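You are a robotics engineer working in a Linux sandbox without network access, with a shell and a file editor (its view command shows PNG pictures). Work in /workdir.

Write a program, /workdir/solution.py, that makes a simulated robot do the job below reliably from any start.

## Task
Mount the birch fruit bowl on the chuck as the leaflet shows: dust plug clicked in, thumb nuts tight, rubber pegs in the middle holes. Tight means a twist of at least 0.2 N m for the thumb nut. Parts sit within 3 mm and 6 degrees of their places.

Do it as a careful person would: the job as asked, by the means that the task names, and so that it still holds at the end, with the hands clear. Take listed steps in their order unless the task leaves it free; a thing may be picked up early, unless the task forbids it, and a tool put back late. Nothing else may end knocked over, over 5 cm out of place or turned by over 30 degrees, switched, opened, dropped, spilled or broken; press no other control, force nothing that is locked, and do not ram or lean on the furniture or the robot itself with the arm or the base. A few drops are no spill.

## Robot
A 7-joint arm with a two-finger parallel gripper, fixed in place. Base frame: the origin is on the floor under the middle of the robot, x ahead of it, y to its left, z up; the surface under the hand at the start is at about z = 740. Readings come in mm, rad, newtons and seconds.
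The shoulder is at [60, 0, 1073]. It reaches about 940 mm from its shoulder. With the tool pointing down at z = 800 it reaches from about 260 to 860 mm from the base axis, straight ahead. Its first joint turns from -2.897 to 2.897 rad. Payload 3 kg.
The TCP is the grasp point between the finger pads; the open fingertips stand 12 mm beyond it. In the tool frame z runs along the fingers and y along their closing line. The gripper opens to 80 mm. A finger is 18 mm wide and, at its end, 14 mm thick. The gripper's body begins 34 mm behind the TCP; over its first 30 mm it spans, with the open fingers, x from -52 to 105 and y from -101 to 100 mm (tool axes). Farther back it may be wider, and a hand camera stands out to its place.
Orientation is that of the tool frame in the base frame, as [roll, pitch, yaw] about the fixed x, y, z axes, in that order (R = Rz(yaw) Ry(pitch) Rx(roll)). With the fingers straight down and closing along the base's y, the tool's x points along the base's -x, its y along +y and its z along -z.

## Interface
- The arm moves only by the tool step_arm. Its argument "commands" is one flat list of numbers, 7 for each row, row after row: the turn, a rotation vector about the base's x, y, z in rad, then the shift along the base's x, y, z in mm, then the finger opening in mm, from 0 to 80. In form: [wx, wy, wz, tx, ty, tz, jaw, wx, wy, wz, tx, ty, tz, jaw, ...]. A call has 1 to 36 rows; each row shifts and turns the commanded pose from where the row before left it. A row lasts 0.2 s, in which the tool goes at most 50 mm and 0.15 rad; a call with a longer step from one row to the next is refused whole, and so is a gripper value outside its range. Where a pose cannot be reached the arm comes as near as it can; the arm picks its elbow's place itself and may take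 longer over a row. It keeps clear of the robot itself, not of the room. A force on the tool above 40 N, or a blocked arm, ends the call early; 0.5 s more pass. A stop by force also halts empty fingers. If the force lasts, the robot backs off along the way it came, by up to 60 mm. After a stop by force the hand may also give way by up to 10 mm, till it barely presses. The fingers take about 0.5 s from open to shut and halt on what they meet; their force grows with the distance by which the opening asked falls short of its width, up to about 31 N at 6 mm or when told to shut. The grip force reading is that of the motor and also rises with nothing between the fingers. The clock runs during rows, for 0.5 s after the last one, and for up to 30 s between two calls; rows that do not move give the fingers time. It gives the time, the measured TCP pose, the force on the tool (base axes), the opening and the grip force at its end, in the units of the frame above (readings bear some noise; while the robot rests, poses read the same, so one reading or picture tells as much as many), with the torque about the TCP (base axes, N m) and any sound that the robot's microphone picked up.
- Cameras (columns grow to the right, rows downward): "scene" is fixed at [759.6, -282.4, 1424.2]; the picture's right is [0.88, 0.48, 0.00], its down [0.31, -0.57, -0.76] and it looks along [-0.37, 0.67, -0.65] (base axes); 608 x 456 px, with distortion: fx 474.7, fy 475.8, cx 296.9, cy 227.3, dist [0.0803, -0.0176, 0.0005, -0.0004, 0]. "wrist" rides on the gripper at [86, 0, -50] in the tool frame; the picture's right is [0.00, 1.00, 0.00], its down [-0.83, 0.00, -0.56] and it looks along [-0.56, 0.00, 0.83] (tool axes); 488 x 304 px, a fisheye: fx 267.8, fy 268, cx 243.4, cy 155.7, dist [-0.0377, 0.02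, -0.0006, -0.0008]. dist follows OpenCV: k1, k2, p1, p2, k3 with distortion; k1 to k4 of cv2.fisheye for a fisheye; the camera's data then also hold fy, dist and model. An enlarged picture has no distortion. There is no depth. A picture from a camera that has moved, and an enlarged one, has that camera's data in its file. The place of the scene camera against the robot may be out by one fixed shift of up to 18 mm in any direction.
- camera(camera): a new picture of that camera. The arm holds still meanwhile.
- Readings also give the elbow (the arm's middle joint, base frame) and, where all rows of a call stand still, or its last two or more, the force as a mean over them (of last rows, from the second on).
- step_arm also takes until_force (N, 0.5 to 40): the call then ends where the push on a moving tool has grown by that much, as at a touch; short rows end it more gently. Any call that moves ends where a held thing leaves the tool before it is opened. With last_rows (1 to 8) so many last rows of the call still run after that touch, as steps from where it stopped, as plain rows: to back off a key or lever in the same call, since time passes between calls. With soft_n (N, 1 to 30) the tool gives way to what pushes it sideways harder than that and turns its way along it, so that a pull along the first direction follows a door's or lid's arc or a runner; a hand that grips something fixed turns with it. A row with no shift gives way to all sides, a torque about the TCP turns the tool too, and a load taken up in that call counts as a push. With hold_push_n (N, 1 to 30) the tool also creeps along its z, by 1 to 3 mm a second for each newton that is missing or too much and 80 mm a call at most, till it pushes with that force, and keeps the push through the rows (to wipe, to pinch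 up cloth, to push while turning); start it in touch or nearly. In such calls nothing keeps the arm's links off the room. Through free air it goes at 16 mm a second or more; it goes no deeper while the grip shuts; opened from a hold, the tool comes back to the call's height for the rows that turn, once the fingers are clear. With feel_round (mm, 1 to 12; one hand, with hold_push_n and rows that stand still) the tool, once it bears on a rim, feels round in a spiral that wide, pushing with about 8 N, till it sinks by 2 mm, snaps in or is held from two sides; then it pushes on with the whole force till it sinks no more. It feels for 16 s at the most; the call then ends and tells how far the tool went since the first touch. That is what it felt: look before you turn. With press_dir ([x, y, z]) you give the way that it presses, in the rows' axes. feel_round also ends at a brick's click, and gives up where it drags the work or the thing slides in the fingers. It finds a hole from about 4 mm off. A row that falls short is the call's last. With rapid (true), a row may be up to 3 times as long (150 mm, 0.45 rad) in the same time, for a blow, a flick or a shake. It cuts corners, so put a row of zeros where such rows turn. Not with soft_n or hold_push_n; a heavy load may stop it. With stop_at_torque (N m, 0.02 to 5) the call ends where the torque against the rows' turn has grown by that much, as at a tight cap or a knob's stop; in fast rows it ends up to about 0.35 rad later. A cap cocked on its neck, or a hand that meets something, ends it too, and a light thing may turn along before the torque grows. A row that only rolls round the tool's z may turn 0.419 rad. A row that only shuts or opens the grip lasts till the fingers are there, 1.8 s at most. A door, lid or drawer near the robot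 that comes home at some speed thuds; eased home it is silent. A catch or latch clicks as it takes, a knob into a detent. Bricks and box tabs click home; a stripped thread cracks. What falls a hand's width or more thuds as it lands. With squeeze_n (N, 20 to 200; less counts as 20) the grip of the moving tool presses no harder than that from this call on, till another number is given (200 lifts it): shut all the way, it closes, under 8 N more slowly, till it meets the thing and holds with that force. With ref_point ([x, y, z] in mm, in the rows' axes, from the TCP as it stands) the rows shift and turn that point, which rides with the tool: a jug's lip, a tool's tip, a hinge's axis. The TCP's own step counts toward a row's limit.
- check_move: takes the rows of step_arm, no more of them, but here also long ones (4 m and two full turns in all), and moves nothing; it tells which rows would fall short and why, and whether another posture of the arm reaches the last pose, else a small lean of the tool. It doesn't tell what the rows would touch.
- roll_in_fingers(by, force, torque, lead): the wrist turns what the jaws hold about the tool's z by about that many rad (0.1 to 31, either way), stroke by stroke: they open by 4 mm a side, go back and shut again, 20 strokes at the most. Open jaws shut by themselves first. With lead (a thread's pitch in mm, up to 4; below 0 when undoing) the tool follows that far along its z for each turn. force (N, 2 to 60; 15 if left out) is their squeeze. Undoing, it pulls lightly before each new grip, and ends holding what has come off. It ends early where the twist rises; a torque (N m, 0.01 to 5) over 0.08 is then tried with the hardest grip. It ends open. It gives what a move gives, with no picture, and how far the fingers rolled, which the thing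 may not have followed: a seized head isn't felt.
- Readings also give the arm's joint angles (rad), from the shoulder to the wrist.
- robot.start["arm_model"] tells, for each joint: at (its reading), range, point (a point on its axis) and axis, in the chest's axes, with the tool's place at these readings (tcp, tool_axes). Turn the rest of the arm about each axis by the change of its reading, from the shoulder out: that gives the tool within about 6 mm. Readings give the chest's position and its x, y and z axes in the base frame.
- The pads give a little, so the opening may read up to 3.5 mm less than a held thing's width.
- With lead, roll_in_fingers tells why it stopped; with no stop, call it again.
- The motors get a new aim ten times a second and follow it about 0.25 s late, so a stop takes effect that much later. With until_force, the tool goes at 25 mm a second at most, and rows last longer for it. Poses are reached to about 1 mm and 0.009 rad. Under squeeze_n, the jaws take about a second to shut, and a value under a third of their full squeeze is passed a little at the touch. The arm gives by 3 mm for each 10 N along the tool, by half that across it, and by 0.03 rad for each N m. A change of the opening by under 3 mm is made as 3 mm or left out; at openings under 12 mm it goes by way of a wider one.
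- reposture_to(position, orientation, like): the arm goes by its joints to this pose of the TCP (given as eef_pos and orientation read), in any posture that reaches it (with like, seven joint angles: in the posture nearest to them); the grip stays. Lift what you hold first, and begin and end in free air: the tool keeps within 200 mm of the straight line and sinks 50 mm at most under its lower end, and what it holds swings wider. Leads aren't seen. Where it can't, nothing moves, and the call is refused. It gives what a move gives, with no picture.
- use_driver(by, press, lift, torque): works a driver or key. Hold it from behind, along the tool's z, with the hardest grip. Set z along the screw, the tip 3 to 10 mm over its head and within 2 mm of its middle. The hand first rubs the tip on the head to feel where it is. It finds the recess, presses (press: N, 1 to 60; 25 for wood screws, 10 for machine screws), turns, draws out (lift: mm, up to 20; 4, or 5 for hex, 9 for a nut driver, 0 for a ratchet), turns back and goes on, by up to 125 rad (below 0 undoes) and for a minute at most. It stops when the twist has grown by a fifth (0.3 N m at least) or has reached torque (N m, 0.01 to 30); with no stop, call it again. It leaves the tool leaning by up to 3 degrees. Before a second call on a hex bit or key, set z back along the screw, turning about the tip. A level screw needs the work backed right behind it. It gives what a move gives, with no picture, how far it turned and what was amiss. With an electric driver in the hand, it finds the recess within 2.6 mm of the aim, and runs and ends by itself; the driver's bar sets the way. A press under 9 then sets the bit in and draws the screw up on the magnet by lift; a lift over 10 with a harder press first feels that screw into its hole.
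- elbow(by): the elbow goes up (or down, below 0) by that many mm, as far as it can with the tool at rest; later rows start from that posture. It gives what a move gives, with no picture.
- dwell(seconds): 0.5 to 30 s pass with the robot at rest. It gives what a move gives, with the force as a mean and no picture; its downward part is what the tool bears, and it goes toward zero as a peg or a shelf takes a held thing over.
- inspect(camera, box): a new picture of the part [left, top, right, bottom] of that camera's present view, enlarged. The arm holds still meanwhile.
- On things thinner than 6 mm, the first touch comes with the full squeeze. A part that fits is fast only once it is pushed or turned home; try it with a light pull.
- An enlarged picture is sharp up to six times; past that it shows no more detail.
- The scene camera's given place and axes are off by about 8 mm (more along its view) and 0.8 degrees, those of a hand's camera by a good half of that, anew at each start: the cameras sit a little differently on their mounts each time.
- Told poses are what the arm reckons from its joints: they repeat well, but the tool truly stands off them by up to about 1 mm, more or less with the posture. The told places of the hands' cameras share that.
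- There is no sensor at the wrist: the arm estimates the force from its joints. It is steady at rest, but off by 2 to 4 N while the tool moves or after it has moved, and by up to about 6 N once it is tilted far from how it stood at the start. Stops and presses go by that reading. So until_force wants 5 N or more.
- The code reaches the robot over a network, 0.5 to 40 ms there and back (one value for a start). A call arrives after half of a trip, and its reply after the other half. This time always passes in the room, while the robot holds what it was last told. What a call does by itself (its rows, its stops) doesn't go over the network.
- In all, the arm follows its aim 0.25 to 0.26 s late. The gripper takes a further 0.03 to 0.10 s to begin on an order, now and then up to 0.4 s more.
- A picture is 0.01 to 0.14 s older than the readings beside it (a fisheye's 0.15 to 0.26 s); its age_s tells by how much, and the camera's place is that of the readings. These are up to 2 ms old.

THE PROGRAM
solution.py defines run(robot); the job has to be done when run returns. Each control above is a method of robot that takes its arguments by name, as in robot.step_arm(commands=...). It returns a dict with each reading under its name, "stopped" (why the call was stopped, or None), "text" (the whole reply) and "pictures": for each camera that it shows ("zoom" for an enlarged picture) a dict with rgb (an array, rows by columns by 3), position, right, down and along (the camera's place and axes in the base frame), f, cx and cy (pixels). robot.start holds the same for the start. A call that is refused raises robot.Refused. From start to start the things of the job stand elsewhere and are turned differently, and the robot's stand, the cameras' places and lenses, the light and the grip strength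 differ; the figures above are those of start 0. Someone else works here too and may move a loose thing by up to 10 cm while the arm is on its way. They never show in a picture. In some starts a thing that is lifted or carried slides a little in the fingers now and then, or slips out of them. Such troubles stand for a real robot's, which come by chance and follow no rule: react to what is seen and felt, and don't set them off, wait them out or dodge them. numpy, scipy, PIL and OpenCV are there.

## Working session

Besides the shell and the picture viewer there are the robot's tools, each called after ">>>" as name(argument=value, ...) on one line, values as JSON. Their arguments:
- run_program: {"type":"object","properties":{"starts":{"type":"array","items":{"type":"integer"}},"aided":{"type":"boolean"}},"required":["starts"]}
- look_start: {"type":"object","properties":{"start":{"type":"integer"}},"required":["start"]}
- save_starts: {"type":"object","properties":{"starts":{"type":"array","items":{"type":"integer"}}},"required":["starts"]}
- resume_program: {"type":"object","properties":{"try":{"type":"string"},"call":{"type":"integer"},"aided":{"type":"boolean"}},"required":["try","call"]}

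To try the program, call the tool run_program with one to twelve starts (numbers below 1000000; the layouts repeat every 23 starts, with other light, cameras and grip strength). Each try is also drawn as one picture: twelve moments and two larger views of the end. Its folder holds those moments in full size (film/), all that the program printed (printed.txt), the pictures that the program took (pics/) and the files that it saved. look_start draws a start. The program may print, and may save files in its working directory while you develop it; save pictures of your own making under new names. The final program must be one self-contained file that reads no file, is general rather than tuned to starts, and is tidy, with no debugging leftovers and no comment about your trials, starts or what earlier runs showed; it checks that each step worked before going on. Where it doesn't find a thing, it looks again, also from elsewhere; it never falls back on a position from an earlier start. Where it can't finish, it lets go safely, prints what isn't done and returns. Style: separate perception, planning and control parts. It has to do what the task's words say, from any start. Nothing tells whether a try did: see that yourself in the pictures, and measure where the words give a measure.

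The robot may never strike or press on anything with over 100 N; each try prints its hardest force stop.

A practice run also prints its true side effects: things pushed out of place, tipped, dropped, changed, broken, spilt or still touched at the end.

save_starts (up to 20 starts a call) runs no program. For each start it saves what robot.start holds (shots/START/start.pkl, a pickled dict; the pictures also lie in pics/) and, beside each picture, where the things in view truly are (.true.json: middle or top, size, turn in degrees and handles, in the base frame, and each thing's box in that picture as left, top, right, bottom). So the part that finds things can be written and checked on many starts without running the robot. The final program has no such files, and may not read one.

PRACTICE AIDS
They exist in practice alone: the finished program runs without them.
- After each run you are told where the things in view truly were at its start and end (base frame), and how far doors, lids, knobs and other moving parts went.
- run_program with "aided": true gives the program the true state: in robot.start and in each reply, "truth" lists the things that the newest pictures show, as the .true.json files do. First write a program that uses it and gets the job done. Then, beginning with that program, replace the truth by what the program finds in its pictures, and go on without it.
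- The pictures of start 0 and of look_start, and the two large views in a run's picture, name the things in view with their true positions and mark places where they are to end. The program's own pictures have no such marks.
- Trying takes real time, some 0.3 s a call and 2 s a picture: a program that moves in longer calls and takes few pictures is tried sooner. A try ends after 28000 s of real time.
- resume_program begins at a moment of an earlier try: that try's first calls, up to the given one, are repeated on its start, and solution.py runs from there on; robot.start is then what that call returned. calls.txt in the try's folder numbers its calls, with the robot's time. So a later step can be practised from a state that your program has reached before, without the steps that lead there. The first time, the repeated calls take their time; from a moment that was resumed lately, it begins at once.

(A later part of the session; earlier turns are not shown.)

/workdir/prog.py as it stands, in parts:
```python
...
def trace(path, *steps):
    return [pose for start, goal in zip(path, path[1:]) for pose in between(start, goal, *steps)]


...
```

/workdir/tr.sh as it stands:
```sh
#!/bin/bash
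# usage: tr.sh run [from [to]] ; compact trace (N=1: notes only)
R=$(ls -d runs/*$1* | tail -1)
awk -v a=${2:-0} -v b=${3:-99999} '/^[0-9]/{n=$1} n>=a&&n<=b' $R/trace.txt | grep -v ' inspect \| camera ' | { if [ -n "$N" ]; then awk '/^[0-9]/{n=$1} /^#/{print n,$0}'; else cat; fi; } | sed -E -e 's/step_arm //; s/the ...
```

```bash
cd /workdir; python3 - <<'E'
import difflib,re
for s in (12,19):
    def L(r):
        o=[];p=0
        for l in open(f'runs/{r}_start{s}/calls.txt'):
            w=l.split()
            if len(w)<4 or not w[0].isdigit(): continue
            o.append((int(w[0]),float(w[1]),w[3],round(float(w[1])-p,1)));p=float(w[1])
        return o
    a,b=L('047'),L('048')
    T={}
    for l in open(f'runs/048_start{s}/trace.txt'):
        if l[0].isdigit(): T[int(l.split()[0])]=l.strip()
    sm=difflib.SequenceMatcher(None,[x[2] for x in a],[x[2] for x in b],autojunk=False)
    print('==',s)
    for tag,i1,i2,j1,j2 in sm.get_opcodes():
        if tag=='equal':
            for x,y in zip(a[i1:i2],b[j1:j2]):
                if x[2]=='step_arm' and abs(x[3]-y[3])>=0.5: print(x[0],x[3],'|',y[0],y[3],re.sub(r'\[[-0-9., ]*\] F.*','',T.get(y[0],''))[:130])
        else: print('  --',tag,a[min(i1,len(a)-1)][0],i2-i1,j2-j1)
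E
```

```text
== 12
35 13.7 | 35 12.8 35 step_arm 25r d=[-28.5, 4.8, 114.9] j=80  -> t 59.8 [571.0, 20.3, 1041.4] 
  -- delete 67 2 0
  -- delete 71 1 0
85 0.9 | 82 1.6 82 step_arm 2r d=[0.0, 0.0, 0.0] j=36  -> t 95.5 [570.6, 20.2, 837.8] 
  -- delete 117 1 0
118 2.6 | 114 1.4 114 step_arm 4r d=[-0.3, -0.9, -11.0] j=0  -> t 152.6 [615.4, 65.7, 869.1] 
119 3.9 | 115 3.4 115 step_arm 16r d=[0.0, 0.3, -27.8] j=0 {'until_force': 7.0} -> t 156.0 [615.4, 65.6, 843.8] 
120 1.1 | 116 1.6 116 step_arm 2r d=[0.0, 0.0, 0.0] j=31  -> t 157.6 [615.4, 65.6, 843.8] 
127 1.9 | 123 2.4 123 step_arm 6r d=[0.0, 0.0, 0.0] j=0  -> t 171.2 [420.5, 185.7, 761.6] 
148 1.4 | 144 1.9 144 step_arm 16r d=[-0.1, -0.4, -27.7] j=0 {'until_force': 7.0} -> t 210.0 [523.8, 65.8, 859.4] 
149 5.0 | 145 3.2 145 step_arm 3r d=[0.0, 0.0, 0.0] j=0 {'hold_push_n': 10, 'feel_round': 3, 'press_dir': [0, 0, -1]} -> t 213.2 [524.3, 65.1, 842.4
157 2.4 | 153 1.9 153 step_arm 6r d=[0.0, 0.0, 0.0] j=0  -> t 230.1 [410.0, 396.0, 761.4] 
163 2.6 | 159 1.1 159 step_arm 16r d=[-0.0, 0.0, -27.9] j=0 {'until_force': 7.0} -> t 238.2 [525.4, -26.6, 865.5] 
164 3.6 | 160 5.4 160 step_arm 3r d=[0.0, 0.0, 0.0] j=0 {'hold_push_n': 10, 'feel_round': 3, 'press_dir': [0, 0, -1]} -> t 243.6 [524.7, -25.0, 843.
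179 3.4 | 175 3.9 175 step_arm 3r d=[0.0, 0.0, 0.0] j=0 {'hold_push_n': 10, 'feel_round': 3, 'press_dir': [0, 0, -1]} -> t 267.0 [597.6, 47.3, 861.4
190 3.3 | 186 3.8 186 step_arm 13r d=[0.0, 0.0, 0.0] j=34  -> t 291.9 [595.4, 46.6, 858.1] 
  -- delete 227 7 0
238 3.8 | 227 3.3 227 step_arm 14r d=[122.3, 216.7, 106.9] j=0  -> t 377.5 [596.5, -7.0, 884.9] 
246 4.9 | 235 5.5 235 step_arm 25r d=[0.2, 0.0, -22.2] j=34  -> t 389.3 [597.1, -6.8, 895.1] 
252 3.1 | 241 3.8 241 step_arm 13r d=[0.0, 0.0, 0.0] j=34  -> t 406.1 [597.0, -6.2, 858.9] 
  -- insert 294 0 2
  -- insert 302 0 1
313 3.1 | 305 3.7 305 step_arm 13r d=[0.0, 0.0, 0.0] j=34  -> t 536.2 [543.5, 47.6, 857.1] 
319 3.1 | 311 3.8 311 step_arm 13r d=[0.0, 0.0, 0.0] j=34  -> t 552.0 [543.1, 47.5, 858.3] 
  -- insert 349 0 2
  -- insert 357 0 1
382 3.8 | 377 3.3 377 step_arm 13r d=[0.0, 0.0, -0.7] j=0  -> t 687.8 [543.0, -5.9, 857.8] 
414 2.2 | 409 1.7 409 step_arm 6r d=[0.0, 0.0, 0.0] j=0  -> t 743.1 [645.0, -365.7, 769.0] 
435 1.6 | 430 1.1 430 step_arm 2r d=[0.0, 0.0, 0.0] j=25  -> t 775.4 [609.7, 116.0, 843.9] 
462 2.3 | 457 1.6 457 step_arm 9r d=[-0.5, 0.2, -12.4] j=0 {'until_force': 7.0} -> t 818.0 [530.2, 115.4, 849.8] 
463 1.6 | 458 2.9 458 step_arm 3r d=[0.0, 0.0, 0.0] j=0 {'hold_push_n': 10, 'feel_round': 3, 'press_dir': [0, 0, -1]} -> t 820.9 [530.4, 115.5, 843.
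  -- delete 465 14 0
482 3.4 | 463 4.1 463 step_arm 18r d=[15.2, -480.3, -74.8] j=32  -> t 828.7 [545.3, -364.8, 823.6] 
488 4.1 | 469 3.4 469 step_arm 14r d=[-16.3, 288.4, 85.1] j=0  -> t 838.3 [529.7, -75.4, 866.3] 
496 3.9 | 477 3.4 477 step_arm 14r d=[-34.7, -335.2, -73.3] j=32  -> t 849.4 [495.2, -410.8, 823.7] 
499 1.7 | 480 2.2 480 step_arm 6r d=[0.0, 0.0, 0.0] j=0  -> t 855.1 [495.2, -411.2, 769.4] 
506 2.3 | 487 5.0 487 step_arm 3r d=[0.0, 0.0, 0.0] j=0 {'hold_push_n': 10, 'feel_round': 3, 'press_dir': [0, 0, -1]} -> t 868.1 [474.5, 59.9, 844.3
  -- insert 510 0 15
  -- delete 519 1 0
  -- insert 522 0 1
  -- insert 547 0 1
== 19
37 14.0 | 37 13.3 37 step_arm 25r d=[-18.4, -17.9, 115.3] j=80  -> t 65.1 [459.8, 487.6, 1040.7] 
  -- delete 70 1 0
  -- delete 73 3 0
153 2.2 | 149 3.4 149 step_arm 6r d=[0.0, 0.0, 0.0] j=0  -> t 185.1 [387.3, 691.1, 760.1] 
154 1.0 | 150 1.9 150 step_arm 3r d=[0.3, 0.1, 13.0] j=0  -> t 187.0 [387.6, 691.9, 773.4] 
156 3.2 | 152 2.2 152 step_arm 8r d=[-68.1, 30.8, 17.6] j=0  -> t 189.2 [319.9, 722.4, 791.0] 
  -- delete 157 2 0
159 3.0 | 153 1.5 153 step_arm 5r d=[-0.4, 0.3, -18.0] j=0  -> t 190.7 [319.1, 723.2, 773.5] 
160 4.4 | 154 2.5 154 step_arm 11r d=[0.4, -0.5, -17.0] j=0 {'until_force': 7.0} -> t 193.2 [319.1, 722.2, 762.6] 
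165 5.5 | 159 2.3 159 step_arm 9r d=[-47.7, -160.4, -0.8] j=36  -> t 200.9 [272.0, 562.3, 817.1] 
  -- insert 166 0 9
168 7.2 | 171 5.7 171 step_arm 26r d=[-15.5, 93.1, -154.0] j=36  -> t 223.7 [312.3, 562.5, 810.6] 
170 4.2 | 173 4.7 173 step_arm 8r d=[28.9, -2.3, -46.2] j=36 {'until_force': 7.0} -> t 228.4 [340.8, 559.7, 764.5] 
174 3.8 | 177 4.3 177 step_arm 19r d=[-127.1, -29.3, 17.9] j=0  -> t 235.8 [213.5, 531.1, 794.1] 
187 6.5 | 190 1.1 190 step_arm 15r d=[309.3, -39.8, 106.5] j=0  -> t 257.4 [214.9, 527.2, 870.7] 
  -- insert 188 0 28
191 4.8 | 222 4.1 222 step_arm 3r d=[0.0, 0.0, 0.0] j=0 {'hold_push_n': 10, 'feel_round': 3, 'press_dir': [0, 0, -1]} -> t 317.5 [395.8, 487.8, 843.
198 3.3 | 229 3.9 229 step_arm 8r d=[11.8, -12.0, -53.0] j=36 {'until_force': 7.0} -> t 332.9 [112.4, 683.6, 763.9] 
  -- delete 202 2 0
204 0.7 | 233 3.9 233 step_arm 17r d=[347.2, -128.3, 106.5] j=0  -> t 340.3 [459.0, 555.3, 882.2] 
212 4.1 | 241 3.1 241 step_arm 13r d=[-241.6, 190.8, 69.6] j=31  -> t 352.3 [217.5, 770.9, 964.4] 
  -- delete 229 1 0
231 4.7 | 259 3.6 259 step_arm 16r d=[-0.4, 0.0, -27.5] j=0 {'until_force': 7.0} -> t 388.2 [459.4, 420.4, 849.1] 
250 5.3 | 278 3.2 278 step_arm 3r d=[0.0, 0.0, 0.0] j=0 {'hold_push_n': 10, 'feel_round': 3, 'press_dir': [0, 0, -1]} -> t 431.1 [459.9, 526.0, 861.
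261 3.8 | 289 3.2 289 step_arm 13r d=[0.0, 0.0, 0.0] j=34  -> t 456.2 [459.2, 525.5, 858.0] 
282 3.9 | 310 3.1 310 step_arm 13r d=[0.0, 0.0, 0.0] j=34  -> t 508.2 [459.7, 525.5, 858.7] 
285 3.1 | 313 3.9 313 step_arm 13r d=[0.0, 0.0, 0.0] j=34  -> t 516.1 [458.8, 527.1, 857.8] 
286 0.7 | 314 1.5 314 step_arm 1r d=[0.7, -1.6, 1.7] j=34  -> t 517.6 [460.3, 524.1, 859.4] 
  -- delete 304 1 0
306 3.7 | 333 2.5 333 step_arm 10r d=[-0.0, 0.1, -14.1] j=0 {'until_force': 7.0} -> t 547.4 [498.2, 488.2, 862.3] 
324 3.8 | 351 3.1 351 step_arm 13r d=[0.0, 0.0, 0.0] j=34  -> t 588.9 [497.0, 487.4, 856.4] 
329 3.3 | 356 3.8 356 step_arm 13r d=[0.0, 0.0, -0.7] j=0  -> t 600.7 [498.3, 487.3, 858.0] 
370 3.8 | 397 3.3 397 step_arm 13r d=[0.0, 0.0, -0.7] j=0  -> t 678.5 [422.1, 487.3, 857.9] 
451 3.3 | 478 3.9 478 step_arm 13r d=[0.0, 0.0, 0.0] j=34  -> t 858.3 [459.0, 449.4, 857.3] 
503 17.9 | 530 1.5 530 step_arm 2r d=[0.0, 0.0, 0.0] j=25  -> t 942.6 [420.7, 583.8, 842.3] 
  -- delete 505 1 0
511 2.7 | 537 1.9 537 step_arm 6r d=[0.0, 0.0, 0.0] j=0  -> t 954.8 [749.4, 233.6, 769.2] 
  -- insert 516 0 1
517 2.3 | 544 5.5 544 step_arm 3r d=[0.0, 0.0, 0.0] j=0 {'hold_push_n': 10, 'feel_round': 3, 'press_dir': [0, 0, -1]} -> t 968.5 [555.8, 448.7, 844.
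532 1.7 | 559 1.1 559 step_arm 2r d=[0.0, 0.0, 0.0] j=25  -> t 991.9 [364.1, 526.8, 842.6] 
544 1.9 | 571 1.4 571 step_arm 4r d=[0.1, 0.6, -10.6] j=0  -> t 1010.1 [499.6, 392.5, 856.0] 
595 1.9 | 622 2.5 622 step_arm 6r d=[0.0, 0.0, 0.0] j=0  -> t 1076.3 [628.4, 358.9, 805.0] 
602 1.6 | 629 1.1 629 step_arm 2r d=[0.0, 0.0, 0.0] j=58  -> t 1086.9 [460.2, 489.0, 893.5] 
  -- insert 614 0 1
```

```bash
cd /workdir; cat > solution.py <<'E'
def run(robot):
    print(robot.start["text"][:700])
E
sed -n 108,124p runs/047_start12/calls.txt; echo; sed -n 148,166p runs/047_start19/calls.txt; W=150 ./tr.sh 048_start12 106 118; W=150 ./tr.sh 048_start19 144 158
```

```text
108 138.9 s check_move
109 143.7 s step_arm
110 143.7 s inspect
111 147.0 s step_arm
112 149.4 s step_arm
113 150.6 s step_arm
114 150.6 s check_move
115 154.0 s step_arm
116 154.0 s inspect
117 155.5 s step_arm
118 158.1 s step_arm
119 162.0 s step_arm
120 163.1 s step_arm
121 164.7 s step_arm
122 164.7 s inspect
123 168.1 s check_move
124 171.0 s step_arm

148 171.6 s inspect
149 176.6 s check_move
150 181.5 s step_arm
151 181.6 s inspect
152 185.2 s step_arm
153 187.4 s step_arm
154 188.4 s step_arm
155 188.4 s check_move
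156 191.6 s step_arm
157 191.6 s inspect
158 194.6 s step_arm
159 197.6 s step_arm
160 202.0 s step_arm
161 203.1 s step_arm
162 204.6 s step_arm
163 204.7 s inspect
164 207.2 s check_move
165 212.7 s step_arm
166 212.7 s inspect
106 21r d=[190.9,417.9,-3.6] j=36 -> t 141.4 [664.7,193.5,816.4] F [1.0,-0.2,1.2] w 36.9 0.0 
# SIGHT jaw plate True [665.77 191.09 755.68] 0.0 0.99/0.97x1
# PLAN c6 pitch 0.00 w 1.3 -> 0.00 w 0.7 lean 0.00 out 0 to [615. 66. 843.]
108 8r d=[1.1,-2.4,-54.7] j=36 {'until_force': 7.0} -> t 144.8 [665.8,191.0,761.8] F [0.3,0.7,-1.1] w 36.9 0.1 
109 6r d=[0.0,0.0,0.0] j=0 -> t 146.9 [665.7,191.0,761.7] F [-0.6,0.7,-1.6] w 21.6 39.7 
110 2r d=[0.1,0.1,12.0] j=0 -> t 147.8 [665.8,190.5,773.6] F [0.2,-2.0,-3.3] w 21.6 40.0 
111 check_move 4r every row is in reach
112 14r d=[-50.4,-124.4,106.5] j=0 -> t 151.1 [615.7,66.9,879.8] F [-0.7,-0.6,-2.6] w 21.6 39.8 
# HELD jaw plate 0.85/0.57x2 [-0.01 -0.15 -0.52] [-1. 6. -7.]
# CHUCK 1.00/0.48x1 [ 0.19 -0.17 0.2 ] 1
114 4r d=[-0.3,-0.9,-11.0] j=0 -> t 152.6 [615.4,65.7,869.1] F [-0.9,-1.9,-4.0] w 21.6 39.2 
115 16r d=[0.0,0.3,-27.8] j=0 {'until_force': 7.0} -> t 156.0 [615.4,65.6,843.8] F [-1.1,0.0,-2.3] w 21.6 39.8 ["stopped in row 15: FORCE"]
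# LOWER short 1.0
# INSERT jaw plate short 1.0
116 2r d=[0.0,0.0,0.0] j=31 -> t 157.6 [615.4,65.6,843.8] F [-1.0,0.0,0.6] w 30.7 0.0 
117 5r d=[-0.1,-0.3,55.0] j=31 -> t 159.2 [615.1,65.1,898.1] F [0.3,-0.5,-0.9] w 30.7 0.1 
# CHUCK 1.00/0.42x1 [ 0.25 -0.58 0.06] 1
# PLACED jaw plate 0.98/0.93x3 [ 0.09 -0.24 0.65] lean 8 top 0.25
# NEXT jaw plate [420. 188. 754.] 0.0 
# SIGHT thumb nut True [438.79 227.88 759.32] 0.01 0.91/1.00x1
# NEXT jaw plate [386. 693. 754.] 0.0 aside
145 check_move 13r every row is in reach
146 20r d=[-61.3,469.4,-4.2] j=36 -> t 178.2 [386.6,692.6,816.1] F [-1.0,1.1,1.5] w 36.2 0.0 
# SIGHT jaw plate True [387.63 691.21 755.08] 0.0 1.00/1.00x1
# PLAN c1 pitch 0.00 w -0.2 -> 0.00 w -0.0 lean 0.00 out 0 to [320. 723. 761.]
148 8r d=[1.0,-1.4,-55.0] j=36 {'until_force': 7.0} -> t 181.7 [387.3,691.2,760.1] F [-0.2,0.3,0.1] w 36.2 0.0 
149 6r d=[0.0,0.0,0.0] j=0 -> t 185.1 [387.3,691.1,760.1] F [-0.4,0.3,0.2] w 21.8 44.3 
150 3r d=[0.3,0.1,13.0] j=0 -> t 187.0 [387.6,691.9,773.4] F [-0.2,0.6,-1.3] w 21.8 44.8 
151 check_move 4r every row is in reach
152 8r d=[-68.1,30.8,17.6] j=0 -> t 189.2 [319.9,722.4,791.0] F [-0.6,-0.2,-0.9] w 21.8 45.2 
153 5r d=[-0.4,0.3,-18.0] j=0 -> t 190.7 [319.1,723.2,773.5] F [-0.5,-0.7,-0.5] w 21.8 44.5 
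154 11r d=[0.4,-0.5,-17.0] j=0 {'until_force': 7.0} -> t 193.2 [319.1,722.2,762.6] F [0.5,0.1,-1.8] w 21.8 43.7 ["stopped in row 10: FORCE"]
# LOWER short 4.6
155 2r d=[0.0,0.0,0.0] j=31 -> t 194.3 [319.1,722.3,763.0] F [0.3,0.2,0.8] w 30.7 0.0 
156 5r d=[0.3,0.2,55.0] j=31 -> t 195.8 [319.9,722.7,817.8] F [-0.1,0.6,1.3] w 30.7 0.0 
# SIGHT jaw plate True [319.41 722.85 755.14] 0.01 1.00/1.00x1
# NEXT jaw plate [272. 562. 756.] 0.0 
158 check_move 11r every row is in reach
```

>>> resume_program(try="047_start12", call=180)

```text
start 12: the program ran to its end; ended at 274 s after 0 calls; force stops 0; side effects: none; picture: runs/049_start12/film.png
truly, at the start (base frame, mm): jaw plate middle [414.0, 186.0, 750.0], turned 179.0 degrees; jaw plate middle [665.0, 197.0, 750.0], turned 94.0 degrees; jaw plate middle [632.0, 398.0, 750.0], turned -85.0 degrees; jaw plate middle [414.0, 390.0, 750.0], turned -57.0 degrees; rubber peg middle [495.0, -365.0, 761.0], turned -90.0 degrees; rubber peg middle [495.0, -411.0, 761.0], turned -90.0 degrees; rubber peg middle [545.0, -365.0, 761.0], turned -90.0 degrees; rubber peg middle [545.0, -411.0, 761.0], turned -90.0 degrees; rubber peg middle [595.0, -365.0, 761.0], turned -90.0 degrees; rubber peg middle [595.0, -411.0, 761.0], turned -90.0 degrees; rubber peg middle [645.0, -365.0, 761.0], turned -90.0 degrees; rubber peg middle [645.0, -411.0, 761.0], turned -90.0 degrees; birch fruit bowl middle [620.0, -207.0, 772.0], turned -109.0 degrees; dust plug middle [362.0, -36.0, 753.0], turned -91.0 degrees; thumb nut middle [410.0, -137.0, 752.0], turned -71.0 degrees; thumb nut middle [458.0, -95.0, 752.0], turned -87.0 degrees
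truly, at the end (base frame, mm): jaw plate middle [620.0, -30.0, 832.0], turned -45.0 degrees; jaw plate middle [620.0, 70.0, 832.0], turned 45.0 degrees; jaw plate middle [520.0, 70.0, 832.0], turned 135.0 degrees; jaw plate middle [520.0, -30.0, 832.0], turned -135.0 degrees; rubber peg middle [495.0, -365.0, 761.0], turned -90.0 degrees; rubber peg middle [495.0, -411.0, 761.0], turned -90.0 degrees; rubber peg middle [545.0, -365.0, 761.0], turned -90.0 degrees; rubber peg middle [545.0, -411.0, 761.0], turned -90.0 degrees; rubber peg middle [595.0, -365.0, 761.0], turned -90.0 degrees; rubber peg middle [595.0, -411.0, 761.0], turned -90.0 degrees; rubber peg middle [645.0, -365.0, 761.0], turned -90.0 degrees; rubber peg middle [645.0, -411.0, 761.0], turned -90.0 degrees; birch fruit bowl middle [620.0, -207.0, 772.0], turned -109.0 degrees; dust plug middle [570.0, 20.0, 820.0], turned -91.0 degrees; thumb nut middle [597.0, 47.0, 848.0], turned -95.0 degrees; thumb nut middle [474.0, -225.0, 752.0], turned -154.0 degrees
t: 274.3
eef_pos: [597.3, 47.4, 861.0]
orientation: [-3.141, -0.005, -2.754]
contact_force: [1.7, -1.3, -0.8]
mean force: [1.73, -1.3, -0.84]
wrist_torque: [0.25, 0.1, 0.14]
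width: 33.3
grip_force: 0.1
joint angles: [0.354, 0.326, -0.258, 2.257, 0.147, 0.578, -0.401]
elbow: [233.1, 41.9, 1346.9]
joints allow a turn about the tool's z of: [2.967, -4.014]
chest position: [-0.2, -0.2, 1073.1]
chest axes: [[1.0, 0.0, 0.0], [0.0, 1.0, 0.0], [0.0, 0.0, 1.0]]
```

>>> resume_program(try="047_start19", call=153)

```text
start 19: the program ran to its end; ended at 187 s after 0 calls; force stops 0; side effects: jaw plate is still touched; picture: runs/050_start19/film.png
truly, at the start (base frame, mm): jaw plate middle [277.0, 567.0, 750.0], turned 43.0 degrees; jaw plate middle [384.0, 686.0, 750.0], turned -125.0 degrees; jaw plate middle [238.0, 858.0, 750.0], turned -84.0 degrees; jaw plate middle [110.0, 686.0, 750.0], turned 138.0 degrees; rubber peg middle [679.0, 163.0, 761.0], turned -45.0 degrees; rubber peg middle [711.0, 130.0, 761.0], turned -45.0 degrees; rubber peg middle [714.0, 198.0, 761.0], turned -45.0 degrees; rubber peg middle [747.0, 165.0, 761.0], turned -45.0 degrees; rubber peg middle [750.0, 233.0, 761.0], turned -45.0 degrees; rubber peg middle [782.0, 201.0, 761.0], turned -45.0 degrees; rubber peg middle [785.0, 269.0, 761.0], turned -45.0 degrees; rubber peg middle [817.0, 236.0, 761.0], turned -45.0 degrees; birch fruit bowl middle [629.0, 359.0, 772.0], turned -38.0 degrees; dust plug middle [233.0, 470.0, 753.0], turned 22.0 degrees; thumb nut middle [468.0, 309.0, 752.0], turned -76.0 degrees; thumb nut middle [437.0, 349.0, 752.0], turned -80.0 degrees
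truly, at the end (base frame, mm): jaw plate middle [277.0, 567.0, 751.0], turned 42.0 degrees; jaw plate middle [384.0, 686.0, 750.0], turned -125.0 degrees; jaw plate middle [238.0, 858.0, 750.0], turned -84.0 degrees; jaw plate middle [110.0, 686.0, 750.0], turned 138.0 degrees; rubber peg middle [679.0, 163.0, 761.0], turned -45.0 degrees; rubber peg middle [711.0, 130.0, 761.0], turned -45.0 degrees; rubber peg middle [714.0, 198.0, 761.0], turned -45.0 degrees; rubber peg middle [747.0, 165.0, 761.0], turned -45.0 degrees; rubber peg middle [750.0, 233.0, 761.0], turned -45.0 degrees; rubber peg middle [782.0, 201.0, 761.0], turned -45.0 degrees; rubber peg middle [785.0, 269.0, 761.0], turned -45.0 degrees; rubber peg middle [817.0, 236.0, 761.0], turned -45.0 degrees; birch fruit bowl middle [629.0, 359.0, 772.0], turned -38.0 degrees; dust plug middle [460.0, 488.0, 820.0], turned -18.0 degrees; thumb nut middle [468.0, 309.0, 752.0], turned -76.0 degrees; thumb nut middle [440.0, 227.0, 752.0], turned 3.0 degrees
t: 187.4
eef_pos: [272.3, 562.0, 761.4]
orientation: [-3.14, 0.003, -2.407]
contact_force: [-0.4, -0.8, 0.4]
mean force: [-0.05, -0.17, 1.24]
wrist_torque: [0.25, -0.06, 0.05]
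width: 21.8
grip_force: 44.7
joint angles: [1.194, 0.668, 0.016, 1.99, -0.026, 0.482, 0.494]
elbow: [154.9, 243.0, 1270.0]
joints allow a turn about the tool's z of: [2.269, -4.712]
chest position: [-0.2, 0.1, 1073.1]
chest axes: [[1.0, 0.0, 0.0], [0.0, 1.0, 0.0], [0.0, 0.0, 1.0]]
```

```bash
cd /workdir; sed -n 82,98p runs/047_start12/calls.txt | tr '\n' ';'; echo; W=170 ./tr.sh 048_start12 80 94; sed -n 122,138p runs/047_start19/calls.txt| tr '\n' ';'; echo;  W=170 ./tr.sh 048_start19 118 133; sed -n 196,208p runs/047_start19/calls.txt| tr '\n' ';'; echo; sed -n 498,508p runs/047_start19/calls.txt| tr '\n' ';'; echo; grep -h -i "force on the tool.*above\|40 N\|too high\|force limit" runs/04[0-6]*/trace.txt runs/03[2-9]*/trace.txt | cut -c1-260 | head -20
```

```text
82 92.5 s inspect;83 94.0 s step_arm;84 95.9 s step_arm;85 96.8 s step_arm;86 98.3 s step_arm;87 98.3 s inspect;88 98.5 s check_move;89 100.9 s step_arm;90 102.0 s step_arm;91 105.8 s step_arm;92 106.5 s step_arm;93 107.8 s step_arm;94 107.8 s inspect;95 114.8 s check_move;96 117.3 s step_arm;97 117.4 s inspect;98 120.9 s step_arm;
80 4r d=[-0.9,0.2,-11.4] j=0 -> t 92.0 [569.8,20.3,846.1] F [-0.8,-0.8,-1.1] w 26.8 39.5 
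81 7r d=[0.0,0.1,-9.8] j=0 {'until_force': 7.0} -> t 93.9 [570.6,20.2,837.8] F [0.1,-1.4,4.2] w 26.8 39.6 
# LOWER short 0.0
# INSERT dust plug short 0.0
82 2r d=[0.0,0.0,0.0] j=36 -> t 95.5 [570.6,20.2,837.8] F [-0.9,-0.9,0.3] w 35.9 0.0 
83 5r d=[8.3,-0.0,54.4] j=36 -> t 97.0 [577.8,20.6,889.9] F [-0.7,0.3,-0.4] w 35.9 0.0 
# CHUCK 1.00/0.57x1 [ 0.19 -0.29 0.22] 0
# PLACED dust plug 1.00/1.00x3 [ 0.21 -0.08 -1.21] lean 15 top 0.32
85 check_move 4r every row is in reach
86 8r d=[-8.1,-0.4,-10.4] j=0 -> t 99.5 [570.3,20.5,879.5] F [0.4,-0.3,-1.0] w 0.0 30.0 
87 3r d=[-0.6,-0.3,-21.4] j=0 -> t 100.7 [569.5,20.2,858.1] F [-0.2,0.8,-0.2] w 0.0 31.2 
88 18r d=[0.2,-0.0,-23.6] j=0 {'until_force': 20.0} -> t 104.3 [570.1,20.0,845.2] F [0.0,-0.9,0.0] w 0.0 31.5 ['heard: snap',"stopped in row 16: FORCE"]
89 1r d=[-0.4,0.2,29.3] j=0 -> t 105.0 [569.4,20.5,874.5] F [-0.2,-0.2,-1.4] w 0.0 30.8 
90 4r d=[0.3,-0.3,15.0] j=43 -> t 106.3 [569.3,19.7,888.9] F [0.7,-1.8,0.5] w 42.9 0.0 
# CHUCK 1.00/0.70x1 [ 0.31 -0.18 -0.15] 1
# PLACED dust plug 0.86/1.00x3 [ 0.8 0.22 -1.59] lean 23 top 0.98
# NEXT thumb nut [458. -95. 759.] 0.0 aside
92 check_move 13r every row is in reach
93 10r d=[-111.7,-114.7,-68.4] j=41 -> t 115.8 [457.3,-94.8,820.5] F [-1.2,-0.1,-1.4] w 39.8 0.0 
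# SIGHT thumb nut True [458.07 -94.83 759.35] 0.0 0.96/1.00x1
# PLAN c3 pitch 0.00 w 1.0 -> 0.00 w 0.1 lean 0.00 out 0 to [ 475. -225. 766.]
122 119.0 s inspect;123 120.4 s step_arm;124 122.3 s step_arm;125 123.9 s step_arm;126 125.4 s step_arm;127 125.5 s inspect;128 125.7 s check_move;129 127.7 s step_arm;130 128.8 s step_arm;131 132.0 s step_arm;132 135.3 s step_arm;133 136.0 s step_arm;134 137.4 s step_arm;135 137.4 s inspect;136 150.3 s check_move;137 152.6 s step_arm;138 152.6 s inspect;
# HELD dust plug 0.97/0.55x2 [-0.27 -0.21 -0.54] [ 0. -1. 0.]
# CHUCK 0.94/0.58x1 [ 0.36 -0.16 0.18] 0
119 4r d=[-0.2,0.4,-10.8] j=0 -> t 119.0 [459.2,487.7,845.3] F [0.1,0.5,0.8] w 26.2 44.7 
120 7r d=[0.4,-0.2,-8.3] j=0 {'until_force': 7.0} -> t 121.0 [460.0,488.0,839.1] F [-0.9,-0.8,5.1] w 26.2 45.3 
# LOWER short 0.6
# INSERT dust plug short 0.6
121 2r d=[0.0,0.0,0.0] j=35 -> t 122.5 [459.9,488.0,839.0] F [-0.5,0.1,1.5] w 35.2 0.0 
122 5r d=[-0.0,0.0,55.0] j=35 -> t 124.0 [460.3,487.6,892.3] F [-0.1,-0.2,1.2] w 35.2 0.1 
# CHUCK 0.98/0.69x1 [ 0.31 -0.13 0.01] 0
# PLACED dust plug 0.90/1.00x3 [0.48 0.3 0.28] lean 10 top 0.63
124 check_move 4r every row is in reach
125 7r d=[-0.9,-0.1,-14.0] j=0 -> t 126.3 [459.0,487.2,878.3] F [-0.2,0.5,1.4] w 0.0 32.7 
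126 3r d=[0.4,0.3,-21.4] j=0 -> t 127.4 [459.3,488.2,856.6] F [1.1,0.1,1.7] w 0.0 31.8 
127 18r d=[0.1,-0.7,-23.3] j=0 {'until_force': 20.0} -> t 130.7 [460.0,488.7,848.6] F [1.4,-0.1,1.4] w 0.0 32.0 ["stopped in row 14: FORCE"]
128 16r d=[-0.6,-1.2,-19.7] j=0 {'until_force': 31.0} -> t 134.4 [459.5,487.7,845.4] F [-3.7,-4.4,4.8] w 0.0 32.6 ['mean force: [-7.08,-6.01,31.58]','heard: snap',"stoppe
129 1r d=[-0.1,-0.2,27.9] j=0 -> t 135.2 [460.3,488.3,872.4] F [0.7,0.0,0.8] w 0.0 32.3 
130 4r d=[-0.9,-0.8,15.9] j=43 -> t 136.6 [458.8,487.9,888.2] F [0.9,0.1,2.0] w 42.9 0.1 
# CHUCK 0.99/0.70x1 [0.12 0.01 0.22] 0
# PLACED dust plug 0.85/1.00x3 [ 0.61 0.92 -0.39] lean 32 top 1.32
# NEXT thumb nut [437. 349. 759.] 0.0 aside
132 check_move 13r every row is in reach
133 9r d=[-24.2,-147.3,-68.5] j=41 -> t 150.6 [434.9,340.6,819.5] F [-0.2,-0.4,0.5] w 39.7 0.1 
196 279.1 s step_arm;197 279.1 s inspect;198 282.4 s step_arm;199 284.3 s step_arm;200 285.5 s step_arm;201 285.5 s check_move;202 289.5 s step_arm;203 290.6 s elbow;204 291.3 s step_arm;205 291.3 s inspect;206 292.8 s step_arm;207 296.6 s step_arm;208 298.1 s step_arm;
498 889.7 s check_move;499 894.4 s step_arm;500 894.5 s inspect;501 895.9 s step_arm;502 897.7 s step_arm;503 915.6 s step_arm;504 917.5 s step_arm;505 919.0 s step_arm;506 919.1 s inspect;507 920.0 s check_move;508 924.1 s step_arm;
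487 step_arm 3r d=[0.0, 0.0, 0.0] j=0 {'hold_push_n': 10, 'feel_round': 3, 'press_dir': [0, 0, -1]} -> t 960.5 [425.0, 60.5, 843.5] [-3.14, 0.002, -2.756] F [0.5, 1.3, 0.9] T [-0.21, -0.25, 0.0] w 15.7 42.1 q7 -0.215 ['mean force: [1.07, 2.12, 5.14]', 'the too
488 step_arm 2r d=[0.0, 0.0, 0.0] j=25  -> t 961.7 [425.0, 60.5, 843.5] [-3.14, 0.002, -2.756] F [-0.3, 1.1, 0.5] T [-0.21, -0.25, -0.01] w 24.8 0.1 q7 -0.215 ['mean force: [-0.14, 1.12, 0.38]', 'stops so far: 1, the hardest at 40 N']
489 step_arm 5r d=[-0.1, 0.0, 55.0] j=25  -> t 963.2 [424.5, 61.0, 898.6] [-3.14, 0.004, -2.765] F [-0.5, 0.7, -2.3] T [0.02, -0.32, -0.25] w 24.8 0.0 q7 -0.298 ['mean force: [-0.98, 0.88, -1.89]', 'stops so far: 1, the hardest at 40 N']
491 step_arm 17r d=[21.6, -426.6, -75.0] j=32  -> t 967.9 [446.4, -366.7, 823.8] [-3.138, -0.002, 2.871] F [-1.3, 2.1, -0.3] T [-0.28, -0.3, 0.01] w 31.8 0.0 q7 -0.564 ['mean force: [-1.16, 1.98, -0.55]', 'stops so far: 1, the hardest at 40 N']
493 step_arm 8r d=[-0.4, 2.1, -55.2] j=32 {'until_force': 7.0} -> t 971.5 [446.1, -364.5, 767.6] [-3.138, -0.002, 2.871] F [0.0, 1.2, 0.9] T [-0.06, -0.14, -0.08] w 31.8 0.0 q7 -0.586 ['mean force: [0.09, 1.07, 0.87]', 'stops so far: 1, the hardest at 40 N']
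494 step_arm 6r d=[0.0, 0.0, 0.0] j=0  -> t 973.7 [446.1, -364.5, 767.6] [-3.138, -0.002, 2.871] F [0.1, 1.3, 0.8] T [-0.06, -0.13, -0.06] w 15.7 43.0 q7 -0.586 ['mean force: [0.04, 1.21, 0.85]', 'stops so far: 1, the hardest at 40 N']
495 step_arm 3r d=[-0.1, -0.1, 13.0] j=0  -> t 974.8 [446.1, -364.9, 781.1] [-3.138, -0.002, 2.871] F [-2.9, 1.4, -1.4] T [-0.17, -0.43, -0.14] w 15.7 43.0 q7 -0.581 ['stops so far: 1, the hardest at 40 N']
496 step_arm 16r d=[-22.3, 345.2, 84.6] j=0  -> t 978.6 [423.7, -19.4, 865.6] [-3.138, 0.004, -3.014] F [-2.5, 0.7, 0.0] T [-0.06, -0.41, -0.02] w 15.7 42.9 q7 -0.201 ['mean force: [-2.01, 0.76, -0.2]', 'stops so far: 1, the hardest at 40 N']
498 step_arm 4r d=[-0.3, -0.4, -10.5] j=0  -> t 980.0 [423.5, -19.9, 855.1] [-3.138, 0.004, -3.014] F [-1.1, 1.1, -0.2] T [-0.18, -0.23, 0.0] w 15.7 43.0 q7 -0.192 ['stops so far: 1, the hardest at 40 N']
499 step_arm 9r d=[-0.1, 0.1, -12.5] j=0 {'until_force': 7.0} -> t 981.8 [424.6, -19.8, 849.0] [-3.138, 0.006, -3.014] F [0.3, 1.6, 2.2] T [0.03, -0.24, -0.03] w 15.7 42.9 q7 -0.188 ['stops so far: 1, the hardest at 40 N', "stopped in row 6: the force on the t
500 step_arm 3r d=[0.0, 0.0, 0.0] j=0 {'hold_push_n': 10, 'feel_round': 3, 'press_dir': [0, 0, -1]} -> t 985.0 [425.0, -19.3, 842.5] [-3.141, 0.0, -3.014] F [0.5, 1.8, 3.5] T [-0.24, -0.1, 0.03] w 15.7 43.7 q7 -0.182 ['mean force: [-0.7, 1.68, 6.67]', 'the too
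501 step_arm 2r d=[0.0, 0.0, 0.0] j=25  -> t 985.9 [424.9, -19.3, 842.4] [-3.141, 0.0, -3.014] F [0.7, 1.6, 1.6] T [-0.23, -0.1, 0.03] w 24.8 0.0 q7 -0.182 ['mean force: [0.71, 1.65, 1.68]', 'stops so far: 1, the hardest at 40 N']
502 step_arm 5r d=[-0.0, 0.0, 55.0] j=25  -> t 987.4 [424.4, -19.2, 897.7] [-3.141, 0.0, -3.014] F [-2.3, 0.8, -2.0] T [-0.11, -0.29, -0.14] w 24.8 0.0 q7 -0.22 ['mean force: [-2.19, 0.67, -1.68]', 'stops so far: 1, the hardest at 40 N']
505 step_arm 10r d=[184.8, 75.1, 29.1] j=25  -> t 990.2 [609.9, 55.8, 926.1] [-3.138, 0.005, -3.039] F [-2.4, 0.6, -0.1] T [-0.1, -0.36, -0.13] w 24.8 0.1 q7 0.049 ['mean force: [-1.86, 0.81, -0.45]', 'stops so far: 1, the hardest at 40 N']
512 step_arm 10r d=[-138.1, -134.2, 0.3] j=25  -> t 993.7 [471.8, -78.1, 927.0] [-3.14, 0.0, 2.958] F [0.4, 1.3, 0.1] T [-0.12, -0.01, -0.12] w 24.8 0.2 q7 -0.012 ['mean force: [0.1, 1.11, -0.01]', 'stops so far: 1, the hardest at 40 N']
516 step_arm 11r d=[111.3, -147.0, -65.0] j=66  -> t 997.5 [582.7, -225.8, 861.8] [-3.142, 0.0, 2.615] F [-0.9, 0.7, -2.1] T [-0.02, -0.25, -0.02] w 66.5 0.1 q7 0.098 ['mean force: [-0.78, 0.49, -1.82]', 'stops so far: 1, the hardest at 40 N']
518 step_arm 8r d=[0.4, -0.6, -56.1] j=66 {'until_force': 7.0} -> t 1000.9 [583.3, -226.2, 805.9] [-3.142, 0.0, 2.615] F [-0.3, 0.9, 1.0] T [0.0, -0.12, 0.11] w 66.5 0.1 q7 0.089 ['mean force: [-0.21, 0.8, 0.89]', 'stops so far: 1, the hardest at 40 N']
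519 step_arm 6r d=[0.0, 0.0, 0.0] j=0  -> t 1003.0 [583.3, -226.2, 805.9] [3.14, 0.0, 2.615] F [-0.5, 0.9, 0.2] T [-0.04, -0.16, 0.1] w 49.0 44.2 q7 0.087 ['mean force: [-0.44, 1.01, 1.15]', 'stops so far: 1, the hardest at 40 N']
520 step_arm 2r d=[-0.2, -0.2, 11.8] j=0  -> t 1003.9 [582.8, -226.0, 817.1] [-3.142, 0.0, 2.615] F [-0.6, -0.6, -4.5] T [0.17, -0.14, -0.05] w 49.0 44.2 q7 0.089 ['stops so far: 1, the hardest at 40 N']
521 step_arm 14r d=[-63.2, 246.4, 110.9] j=0  -> t 1007.3 [519.8, 20.4, 928.3] [-3.14, 0.002, -2.883] F [-1.3, 1.8, -3.3] T [-0.24, -0.2, -0.02] w 49.0 43.8 q7 -0.218 ['mean force: [-1.22, 1.63, -3.43]', 'stops so far: 1, the hardest at 40 N']
```

>>> resume_program(try="047_start12", call=85)

```text
start 12: the program ran to its end; ended at 97 s after 0 calls; force stops 0; side effects: none; picture: runs/051_start12/film.png
truly, at the start (base frame, mm): jaw plate middle [414.0, 186.0, 750.0], turned 179.0 degrees; jaw plate middle [665.0, 197.0, 750.0], turned 94.0 degrees; jaw plate middle [632.0, 398.0, 750.0], turned -85.0 degrees; jaw plate middle [414.0, 390.0, 750.0], turned -57.0 degrees; rubber peg middle [495.0, -365.0, 761.0], turned -90.0 degrees; rubber peg middle [495.0, -411.0, 761.0], turned -90.0 degrees; rubber peg middle [545.0, -365.0, 761.0], turned -90.0 degrees; rubber peg middle [545.0, -411.0, 761.0], turned -90.0 degrees; rubber peg middle [595.0, -365.0, 761.0], turned -90.0 degrees; rubber peg middle [595.0, -411.0, 761.0], turned -90.0 degrees; rubber peg middle [645.0, -365.0, 761.0], turned -90.0 degrees; rubber peg middle [645.0, -411.0, 761.0], turned -90.0 degrees; birch fruit bowl middle [620.0, -207.0, 772.0], turned -109.0 degrees; dust plug middle [362.0, -36.0, 753.0], turned -91.0 degrees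; thumb nut middle [410.0, -137.0, 752.0], turned -71.0 degrees; thumb nut middle [458.0, -95.0, 752.0], turned -87.0 degrees
truly, at the end (base frame, mm): jaw plate middle [414.0, 186.0, 750.0], turned 179.0 degrees; jaw plate middle [665.0, 197.0, 750.0], turned 94.0 degrees; jaw plate middle [632.0, 398.0, 750.0], turned -85.0 degrees; jaw plate middle [414.0, 390.0, 750.0], turned -57.0 degrees; rubber peg middle [495.0, -365.0, 761.0], turned -90.0 degrees; rubber peg middle [495.0, -411.0, 761.0], turned -90.0 degrees; rubber peg middle [545.0, -365.0, 761.0], turned -90.0 degrees; rubber peg middle [545.0, -411.0, 761.0], turned -90.0 degrees; rubber peg middle [595.0, -365.0, 761.0], turned -90.0 degrees; rubber peg middle [595.0, -411.0, 761.0], turned -90.0 degrees; rubber peg middle [645.0, -365.0, 761.0], turned -90.0 degrees; rubber peg middle [645.0, -411.0, 761.0], turned -90.0 degrees; birch fruit bowl middle [620.0, -207.0, 772.0], turned -109.0 degrees; dust plug middle [570.0, 20.0, 827.0], turned -91.0 degrees; thumb nut middle [410.0, -137.0, 752.0], turned -71.0 degrees; thumb nut middle [458.0, -95.0, 752.0], turned -87.0 degrees
t: 96.8
eef_pos: [570.8, 20.2, 836.8]
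orientation: [-3.14, -0.152, -3.14]
contact_force: [0.3, -0.3, -0.3]
mean force: [0.09, -0.34, 0.01]
wrist_torque: [0.23, -0.03, 0.06]
width: 35.9
grip_force: 0.1
joint angles: [-0.016, 0.354, 0.054, 2.246, -0.023, 0.695, 0.051]
elbow: [247.1, 0.9, 1340.9]
joints allow a turn about the tool's z of: [2.618, -4.363]
chest position: [-0.2, -0.2, 1073.1]
chest axes: [[1.0, 0.0, 0.0], [0.0, 1.0, 0.0], [0.0, 0.0, 1.0]]
```

>>> resume_program(try="047_start19", call=503)

```text
start 19: the program ran to its end; ended at 880 s after 0 calls; force stops 5, the hardest at 59 N; side effects: none; picture: runs/052_start19/film.png
truly, at the start (base frame, mm): jaw plate middle [277.0, 567.0, 750.0], turned 43.0 degrees; jaw plate middle [384.0, 686.0, 750.0], turned -125.0 degrees; jaw plate middle [238.0, 858.0, 750.0], turned -84.0 degrees; jaw plate middle [110.0, 686.0, 750.0], turned 138.0 degrees; rubber peg middle [679.0, 163.0, 761.0], turned -45.0 degrees; rubber peg middle [711.0, 130.0, 761.0], turned -45.0 degrees; rubber peg middle [714.0, 198.0, 761.0], turned -45.0 degrees; rubber peg middle [747.0, 165.0, 761.0], turned -45.0 degrees; rubber peg middle [750.0, 233.0, 761.0], turned -45.0 degrees; rubber peg middle [782.0, 201.0, 761.0], turned -45.0 degrees; rubber peg middle [785.0, 269.0, 761.0], turned -45.0 degrees; rubber peg middle [817.0, 236.0, 761.0], turned -45.0 degrees; birch fruit bowl middle [629.0, 359.0, 772.0], turned -38.0 degrees; dust plug middle [233.0, 470.0, 753.0], turned 22.0 degrees; thumb nut middle [468.0, 309.0, 752.0], turned -76.0 degrees; thumb nut middle [437.0, 349.0, 752.0], turned -80.0 degrees
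truly, at the end (base frame, mm): jaw plate middle [460.0, 559.0, 832.0], turned 90.0 degrees; jaw plate middle [530.0, 488.0, 832.0], turned 0.0 degrees; jaw plate middle [460.0, 417.0, 832.0], turned -90.0 degrees; jaw plate middle [389.0, 488.0, 832.0], turned 180.0 degrees; rubber peg middle [679.0, 163.0, 761.0], turned -45.0 degrees; rubber peg middle [711.0, 130.0, 761.0], turned -45.0 degrees; rubber peg middle [714.0, 198.0, 761.0], turned -45.0 degrees; rubber peg middle [747.0, 165.0, 761.0], turned -45.0 degrees; rubber peg middle [782.0, 201.0, 761.0], turned -45.0 degrees; rubber peg middle [817.0, 236.0, 761.0], turned -45.0 degrees; birch fruit bowl middle [629.0, 359.0, 772.0], turned -38.0 degrees; dust plug middle [460.0, 488.0, 820.0], turned -16.0 degrees; thumb nut middle [497.0, 470.0, 842.0], turned 76.0 degrees; thumb nut middle [525.0, 131.0, 752.0], turned -49.0 degrees; turned tree middle [815.0, 8.0, 768.0], turned -45.0 degrees; turned tree middle [771.0, -35.0, 768.0], turned -45.0 degrees
t: 880.3
eef_pos: [856.3, -60.1, 932.2]
orientation: [3.03, 0.051, 0.836]
contact_force: [1.8, 0.4, 0.8]
mean force: [1.13, 0.38, 0.78]
wrist_torque: [0.01, 0.09, 0.14]
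width: 0.0
grip_force: 34.9
joint angles: [0.454, 1.454, -1.517, 0.841, 1.361, 1.52, 1.918]
elbow: [378.9, 64.0, 1105.0]
joints allow a turn about the tool's z of: [0.0, -5.585]
chest position: [-0.2, 0.1, 1073.1]
chest axes: [[1.0, 0.0, 0.0], [0.0, 1.0, 0.0], [0.0, 0.0, 1.0]]
stops so far: 14, the hardest at 59 N
```

>>> resume_program(try="047_start12", call=463)

```text
start 12: the program ran to its end; ended at 825 s after 0 calls; force stops 0; side effects: none; picture: runs/053_start12/film.png
truly, at the start (base frame, mm): jaw plate middle [414.0, 186.0, 750.0], turned 179.0 degrees; jaw plate middle [665.0, 197.0, 750.0], turned 94.0 degrees; jaw plate middle [632.0, 398.0, 750.0], turned -85.0 degrees; jaw plate middle [414.0, 390.0, 750.0], turned -57.0 degrees; rubber peg middle [495.0, -365.0, 761.0], turned -90.0 degrees; rubber peg middle [495.0, -411.0, 761.0], turned -90.0 degrees; rubber peg middle [545.0, -365.0, 761.0], turned -90.0 degrees; rubber peg middle [545.0, -411.0, 761.0], turned -90.0 degrees; rubber peg middle [595.0, -365.0, 761.0], turned -90.0 degrees; rubber peg middle [595.0, -411.0, 761.0], turned -90.0 degrees; rubber peg middle [645.0, -365.0, 761.0], turned -90.0 degrees; rubber peg middle [645.0, -411.0, 761.0], turned -90.0 degrees; birch fruit bowl middle [620.0, -207.0, 772.0], turned -109.0 degrees; dust plug middle [362.0, -36.0, 753.0], turned -91.0 degrees; thumb nut middle [410.0, -137.0, 752.0], turned -71.0 degrees; thumb nut middle [458.0, -95.0, 752.0], turned -87.0 degrees
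truly, at the end (base frame, mm): jaw plate middle [620.0, -30.0, 832.0], turned -45.0 degrees; jaw plate middle [620.0, 70.0, 832.0], turned 45.0 degrees; jaw plate middle [520.0, 70.0, 832.0], turned 135.0 degrees; jaw plate middle [520.0, -30.0, 832.0], turned -135.0 degrees; rubber peg middle [495.0, -365.0, 761.0], turned -90.0 degrees; rubber peg middle [495.0, -411.0, 761.0], turned -90.0 degrees; rubber peg middle [545.0, -365.0, 761.0], turned -90.0 degrees; rubber peg middle [531.0, 115.0, 836.0], turned -1.0 degrees; rubber peg middle [609.0, -76.0, 836.0], turned -135.0 degrees; rubber peg middle [665.0, -20.0, 836.0], turned -45.0 degrees; rubber peg middle [665.0, 59.0, 836.0], turned -23.0 degrees; birch fruit bowl middle [620.0, -207.0, 772.0], turned -109.0 degrees; dust plug middle [570.0, 20.0, 820.0], turned -91.0 degrees; thumb nut middle [597.0, 47.0, 842.0], turned -104.0 degrees; thumb nut middle [543.0, 47.0, 842.0], turned -118.0 degrees; thumb nut middle [597.0, -7.0, 842.0], turned -154.0 degrees
t: 825.3
eef_pos: [530.6, 116.0, 843.9]
orientation: [3.14, 0.0, -2.363]
contact_force: [-0.5, -0.5, -1.1]
mean force: [-0.51, -0.46, -1.05]
wrist_torque: [0.09, -0.05, 0.21]
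width: 24.7
grip_force: 0.1
joint angles: [0.084, 0.243, 0.148, 2.45, -0.079, 0.454, -0.48]
elbow: [214.1, 24.9, 1359.9]
joints allow a turn about the tool's z of: [3.316, -3.84]
chest position: [-0.2, -0.2, 1073.1]
chest axes: [[1.0, 0.0, 0.0], [0.0, 1.0, 0.0], [0.0, 0.0, 1.0]]
```

```bash
cd /workdir; for f in runs/0[234]*/trace.txt; do l=$(grep -m1 "stops so far" $f); if [ -n "$l" ]; then echo "$f: $(echo "$l" | sed -E 's/-> t .* w /w /' | cut -c1-420)"; fi; done
```

```text
runs/020_start28/trace.txt: 77 step_arm 2r d=[0.0, 0.0, 0.0] j=0  w 26.6 5.0 q7 0.553 ['mean force: [1.21, -2.25, 3.06]', 'stops so far: 1, the hardest at 40 N', 'stopped in row 1: the force on the tool passed its limit at 40 N (the readings are from after the stop); the commanded pose is now the measured one']
runs/024_start48/trace.txt: 249 step_arm 3r d=[4.2, -6.5, -54.5] j=41 {'until_force': 8.0} w 40.5 0.1 q7 -0.063 ['stops so far: 1, the hardest at 40 N', 'stopped in row 2: the force on the tool passed its limit at 40 N (the readings are from after the stop); the commanded pose is now the measured one']
runs/024_start50/trace.txt: 76 step_arm 2r d=[0.0, 0.0, 0.0] j=0  w 26.0 0.0 q7 -0.524 ['mean force: [-1.14, 0.62, 2.91]', 'stops so far: 1, the hardest at 40 N', 'stopped in row 1: the force on the tool passed its limit at 40 N (the readings are from after the stop); the commanded pose is now the measured one']
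runs/024_start56/trace.txt: 61 step_arm 15r d=[-0.7, -0.7, -20.8] j=0 {'until_force': 33.0} w 0.0 0.0 q7 -0.422 ['heard: snap', 'stops so far: 1, the hardest at 40 N', 'stopped in row 9: the force on the tool passed its limit at 40 N (the readings are from after the stop); the commanded pose is now the measured one']
runs/026_start56/trace.txt: 3 step_arm 4r d=[0.6, 0.7, -11.4] j=0  w 48.9 30.7 q7 -0.307 ['stops so far: 1, the hardest at 40 N']
runs/027_start56/trace.txt: 4 step_arm 4r d=[0.6, 0.7, -11.4] j=0  w 48.9 30.7 q7 -0.307 ['stops so far: 1, the hardest at 40 N']
runs/029_start56/trace.txt: 2 step_arm 2r d=[0.9, 1.5, 0.4] j=0  w 48.9 31.2 q7 -0.304 ['stops so far: 1, the hardest at 40 N']
runs/030_start56/trace.txt: 2 step_arm 3r d=[-0.7, 1.6, -7.3] j=0  w 48.9 31.2 q7 -0.305 ['stops so far: 1, the hardest at 40 N']
runs/032_start75/trace.txt: 487 step_arm 3r d=[0.0, 0.0, 0.0] j=0 {'hold_push_n': 10, 'feel_round': 3, 'press_dir': [0, 0, -1]} w 15.7 42.1 q7 -0.215 ['mean force: [1.07, 2.12, 5.14]', 'the tool went since the first touch: [0.0, 0.7, -6.5]', 'stops so far: 1, the hardest at 40 N', 'stopped in row 3: the force on the tool passed its limit at 40 N (the readings are from after the stop); the commanded pose is now the measured one']
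```

```bash
cd /workdir; sed -n 456,548p runs/047_start12/calls.txt | awk '{d=$2-p; p=$2; if ($4=="step_arm") printf "%s:%.1f ", $1, d; else printf "%s:%s ", $1, substr($4,1,3)}'; echo; sed -n 463p runs/047_start12/calls.txt; sed -n 503p runs/047_start19/calls.txt
```

```text
456:814.1 457:1.1 458:che 459:4.7 460:ins 461:1.4 462:2.3 463:1.6 464:1.5 465:ins 466:che 467:4.1 468:ins 469:3.5 470:2.3 471:1.1 472:che 473:3.3 474:ins 475:1.8 476:1.7 477:3.0 478:1.1 479:1.5 480:ins 481:che 482:3.4 483:ins 484:3.4 485:1.9 486:0.9 487:che 488:4.1 489:ins 490:1.4 491:2.3 492:1.6 493:1.5 494:ins 495:che 496:3.9 497:ins 498:3.6 499:1.7 500:0.9 501:che 502:3.7 503:ins 504:1.4 505:1.6 506:2.3 507:1.1 508:1.5 509:ins 510:ins 511:che 512:2.5 513:ins 514:ins 515:ins 516:ins 517:ins 518:ins 519:ins 520:che 521:2.5 522:ins 523:ins 524:che 525:3.5 526:ins 527:3.3 528:2.3 529:1.1 530:che 531:3.2 532:ins 533:1.6 534:3.3 535:1.1 536:1.6 537:ins 538:ins 539:ins 540:ins 541:ins 542:ins 543:ins 544:ins 545:ins 546:1.3 547:1.3 
463 825.3 s step_arm
503 915.6 s step_arm
```

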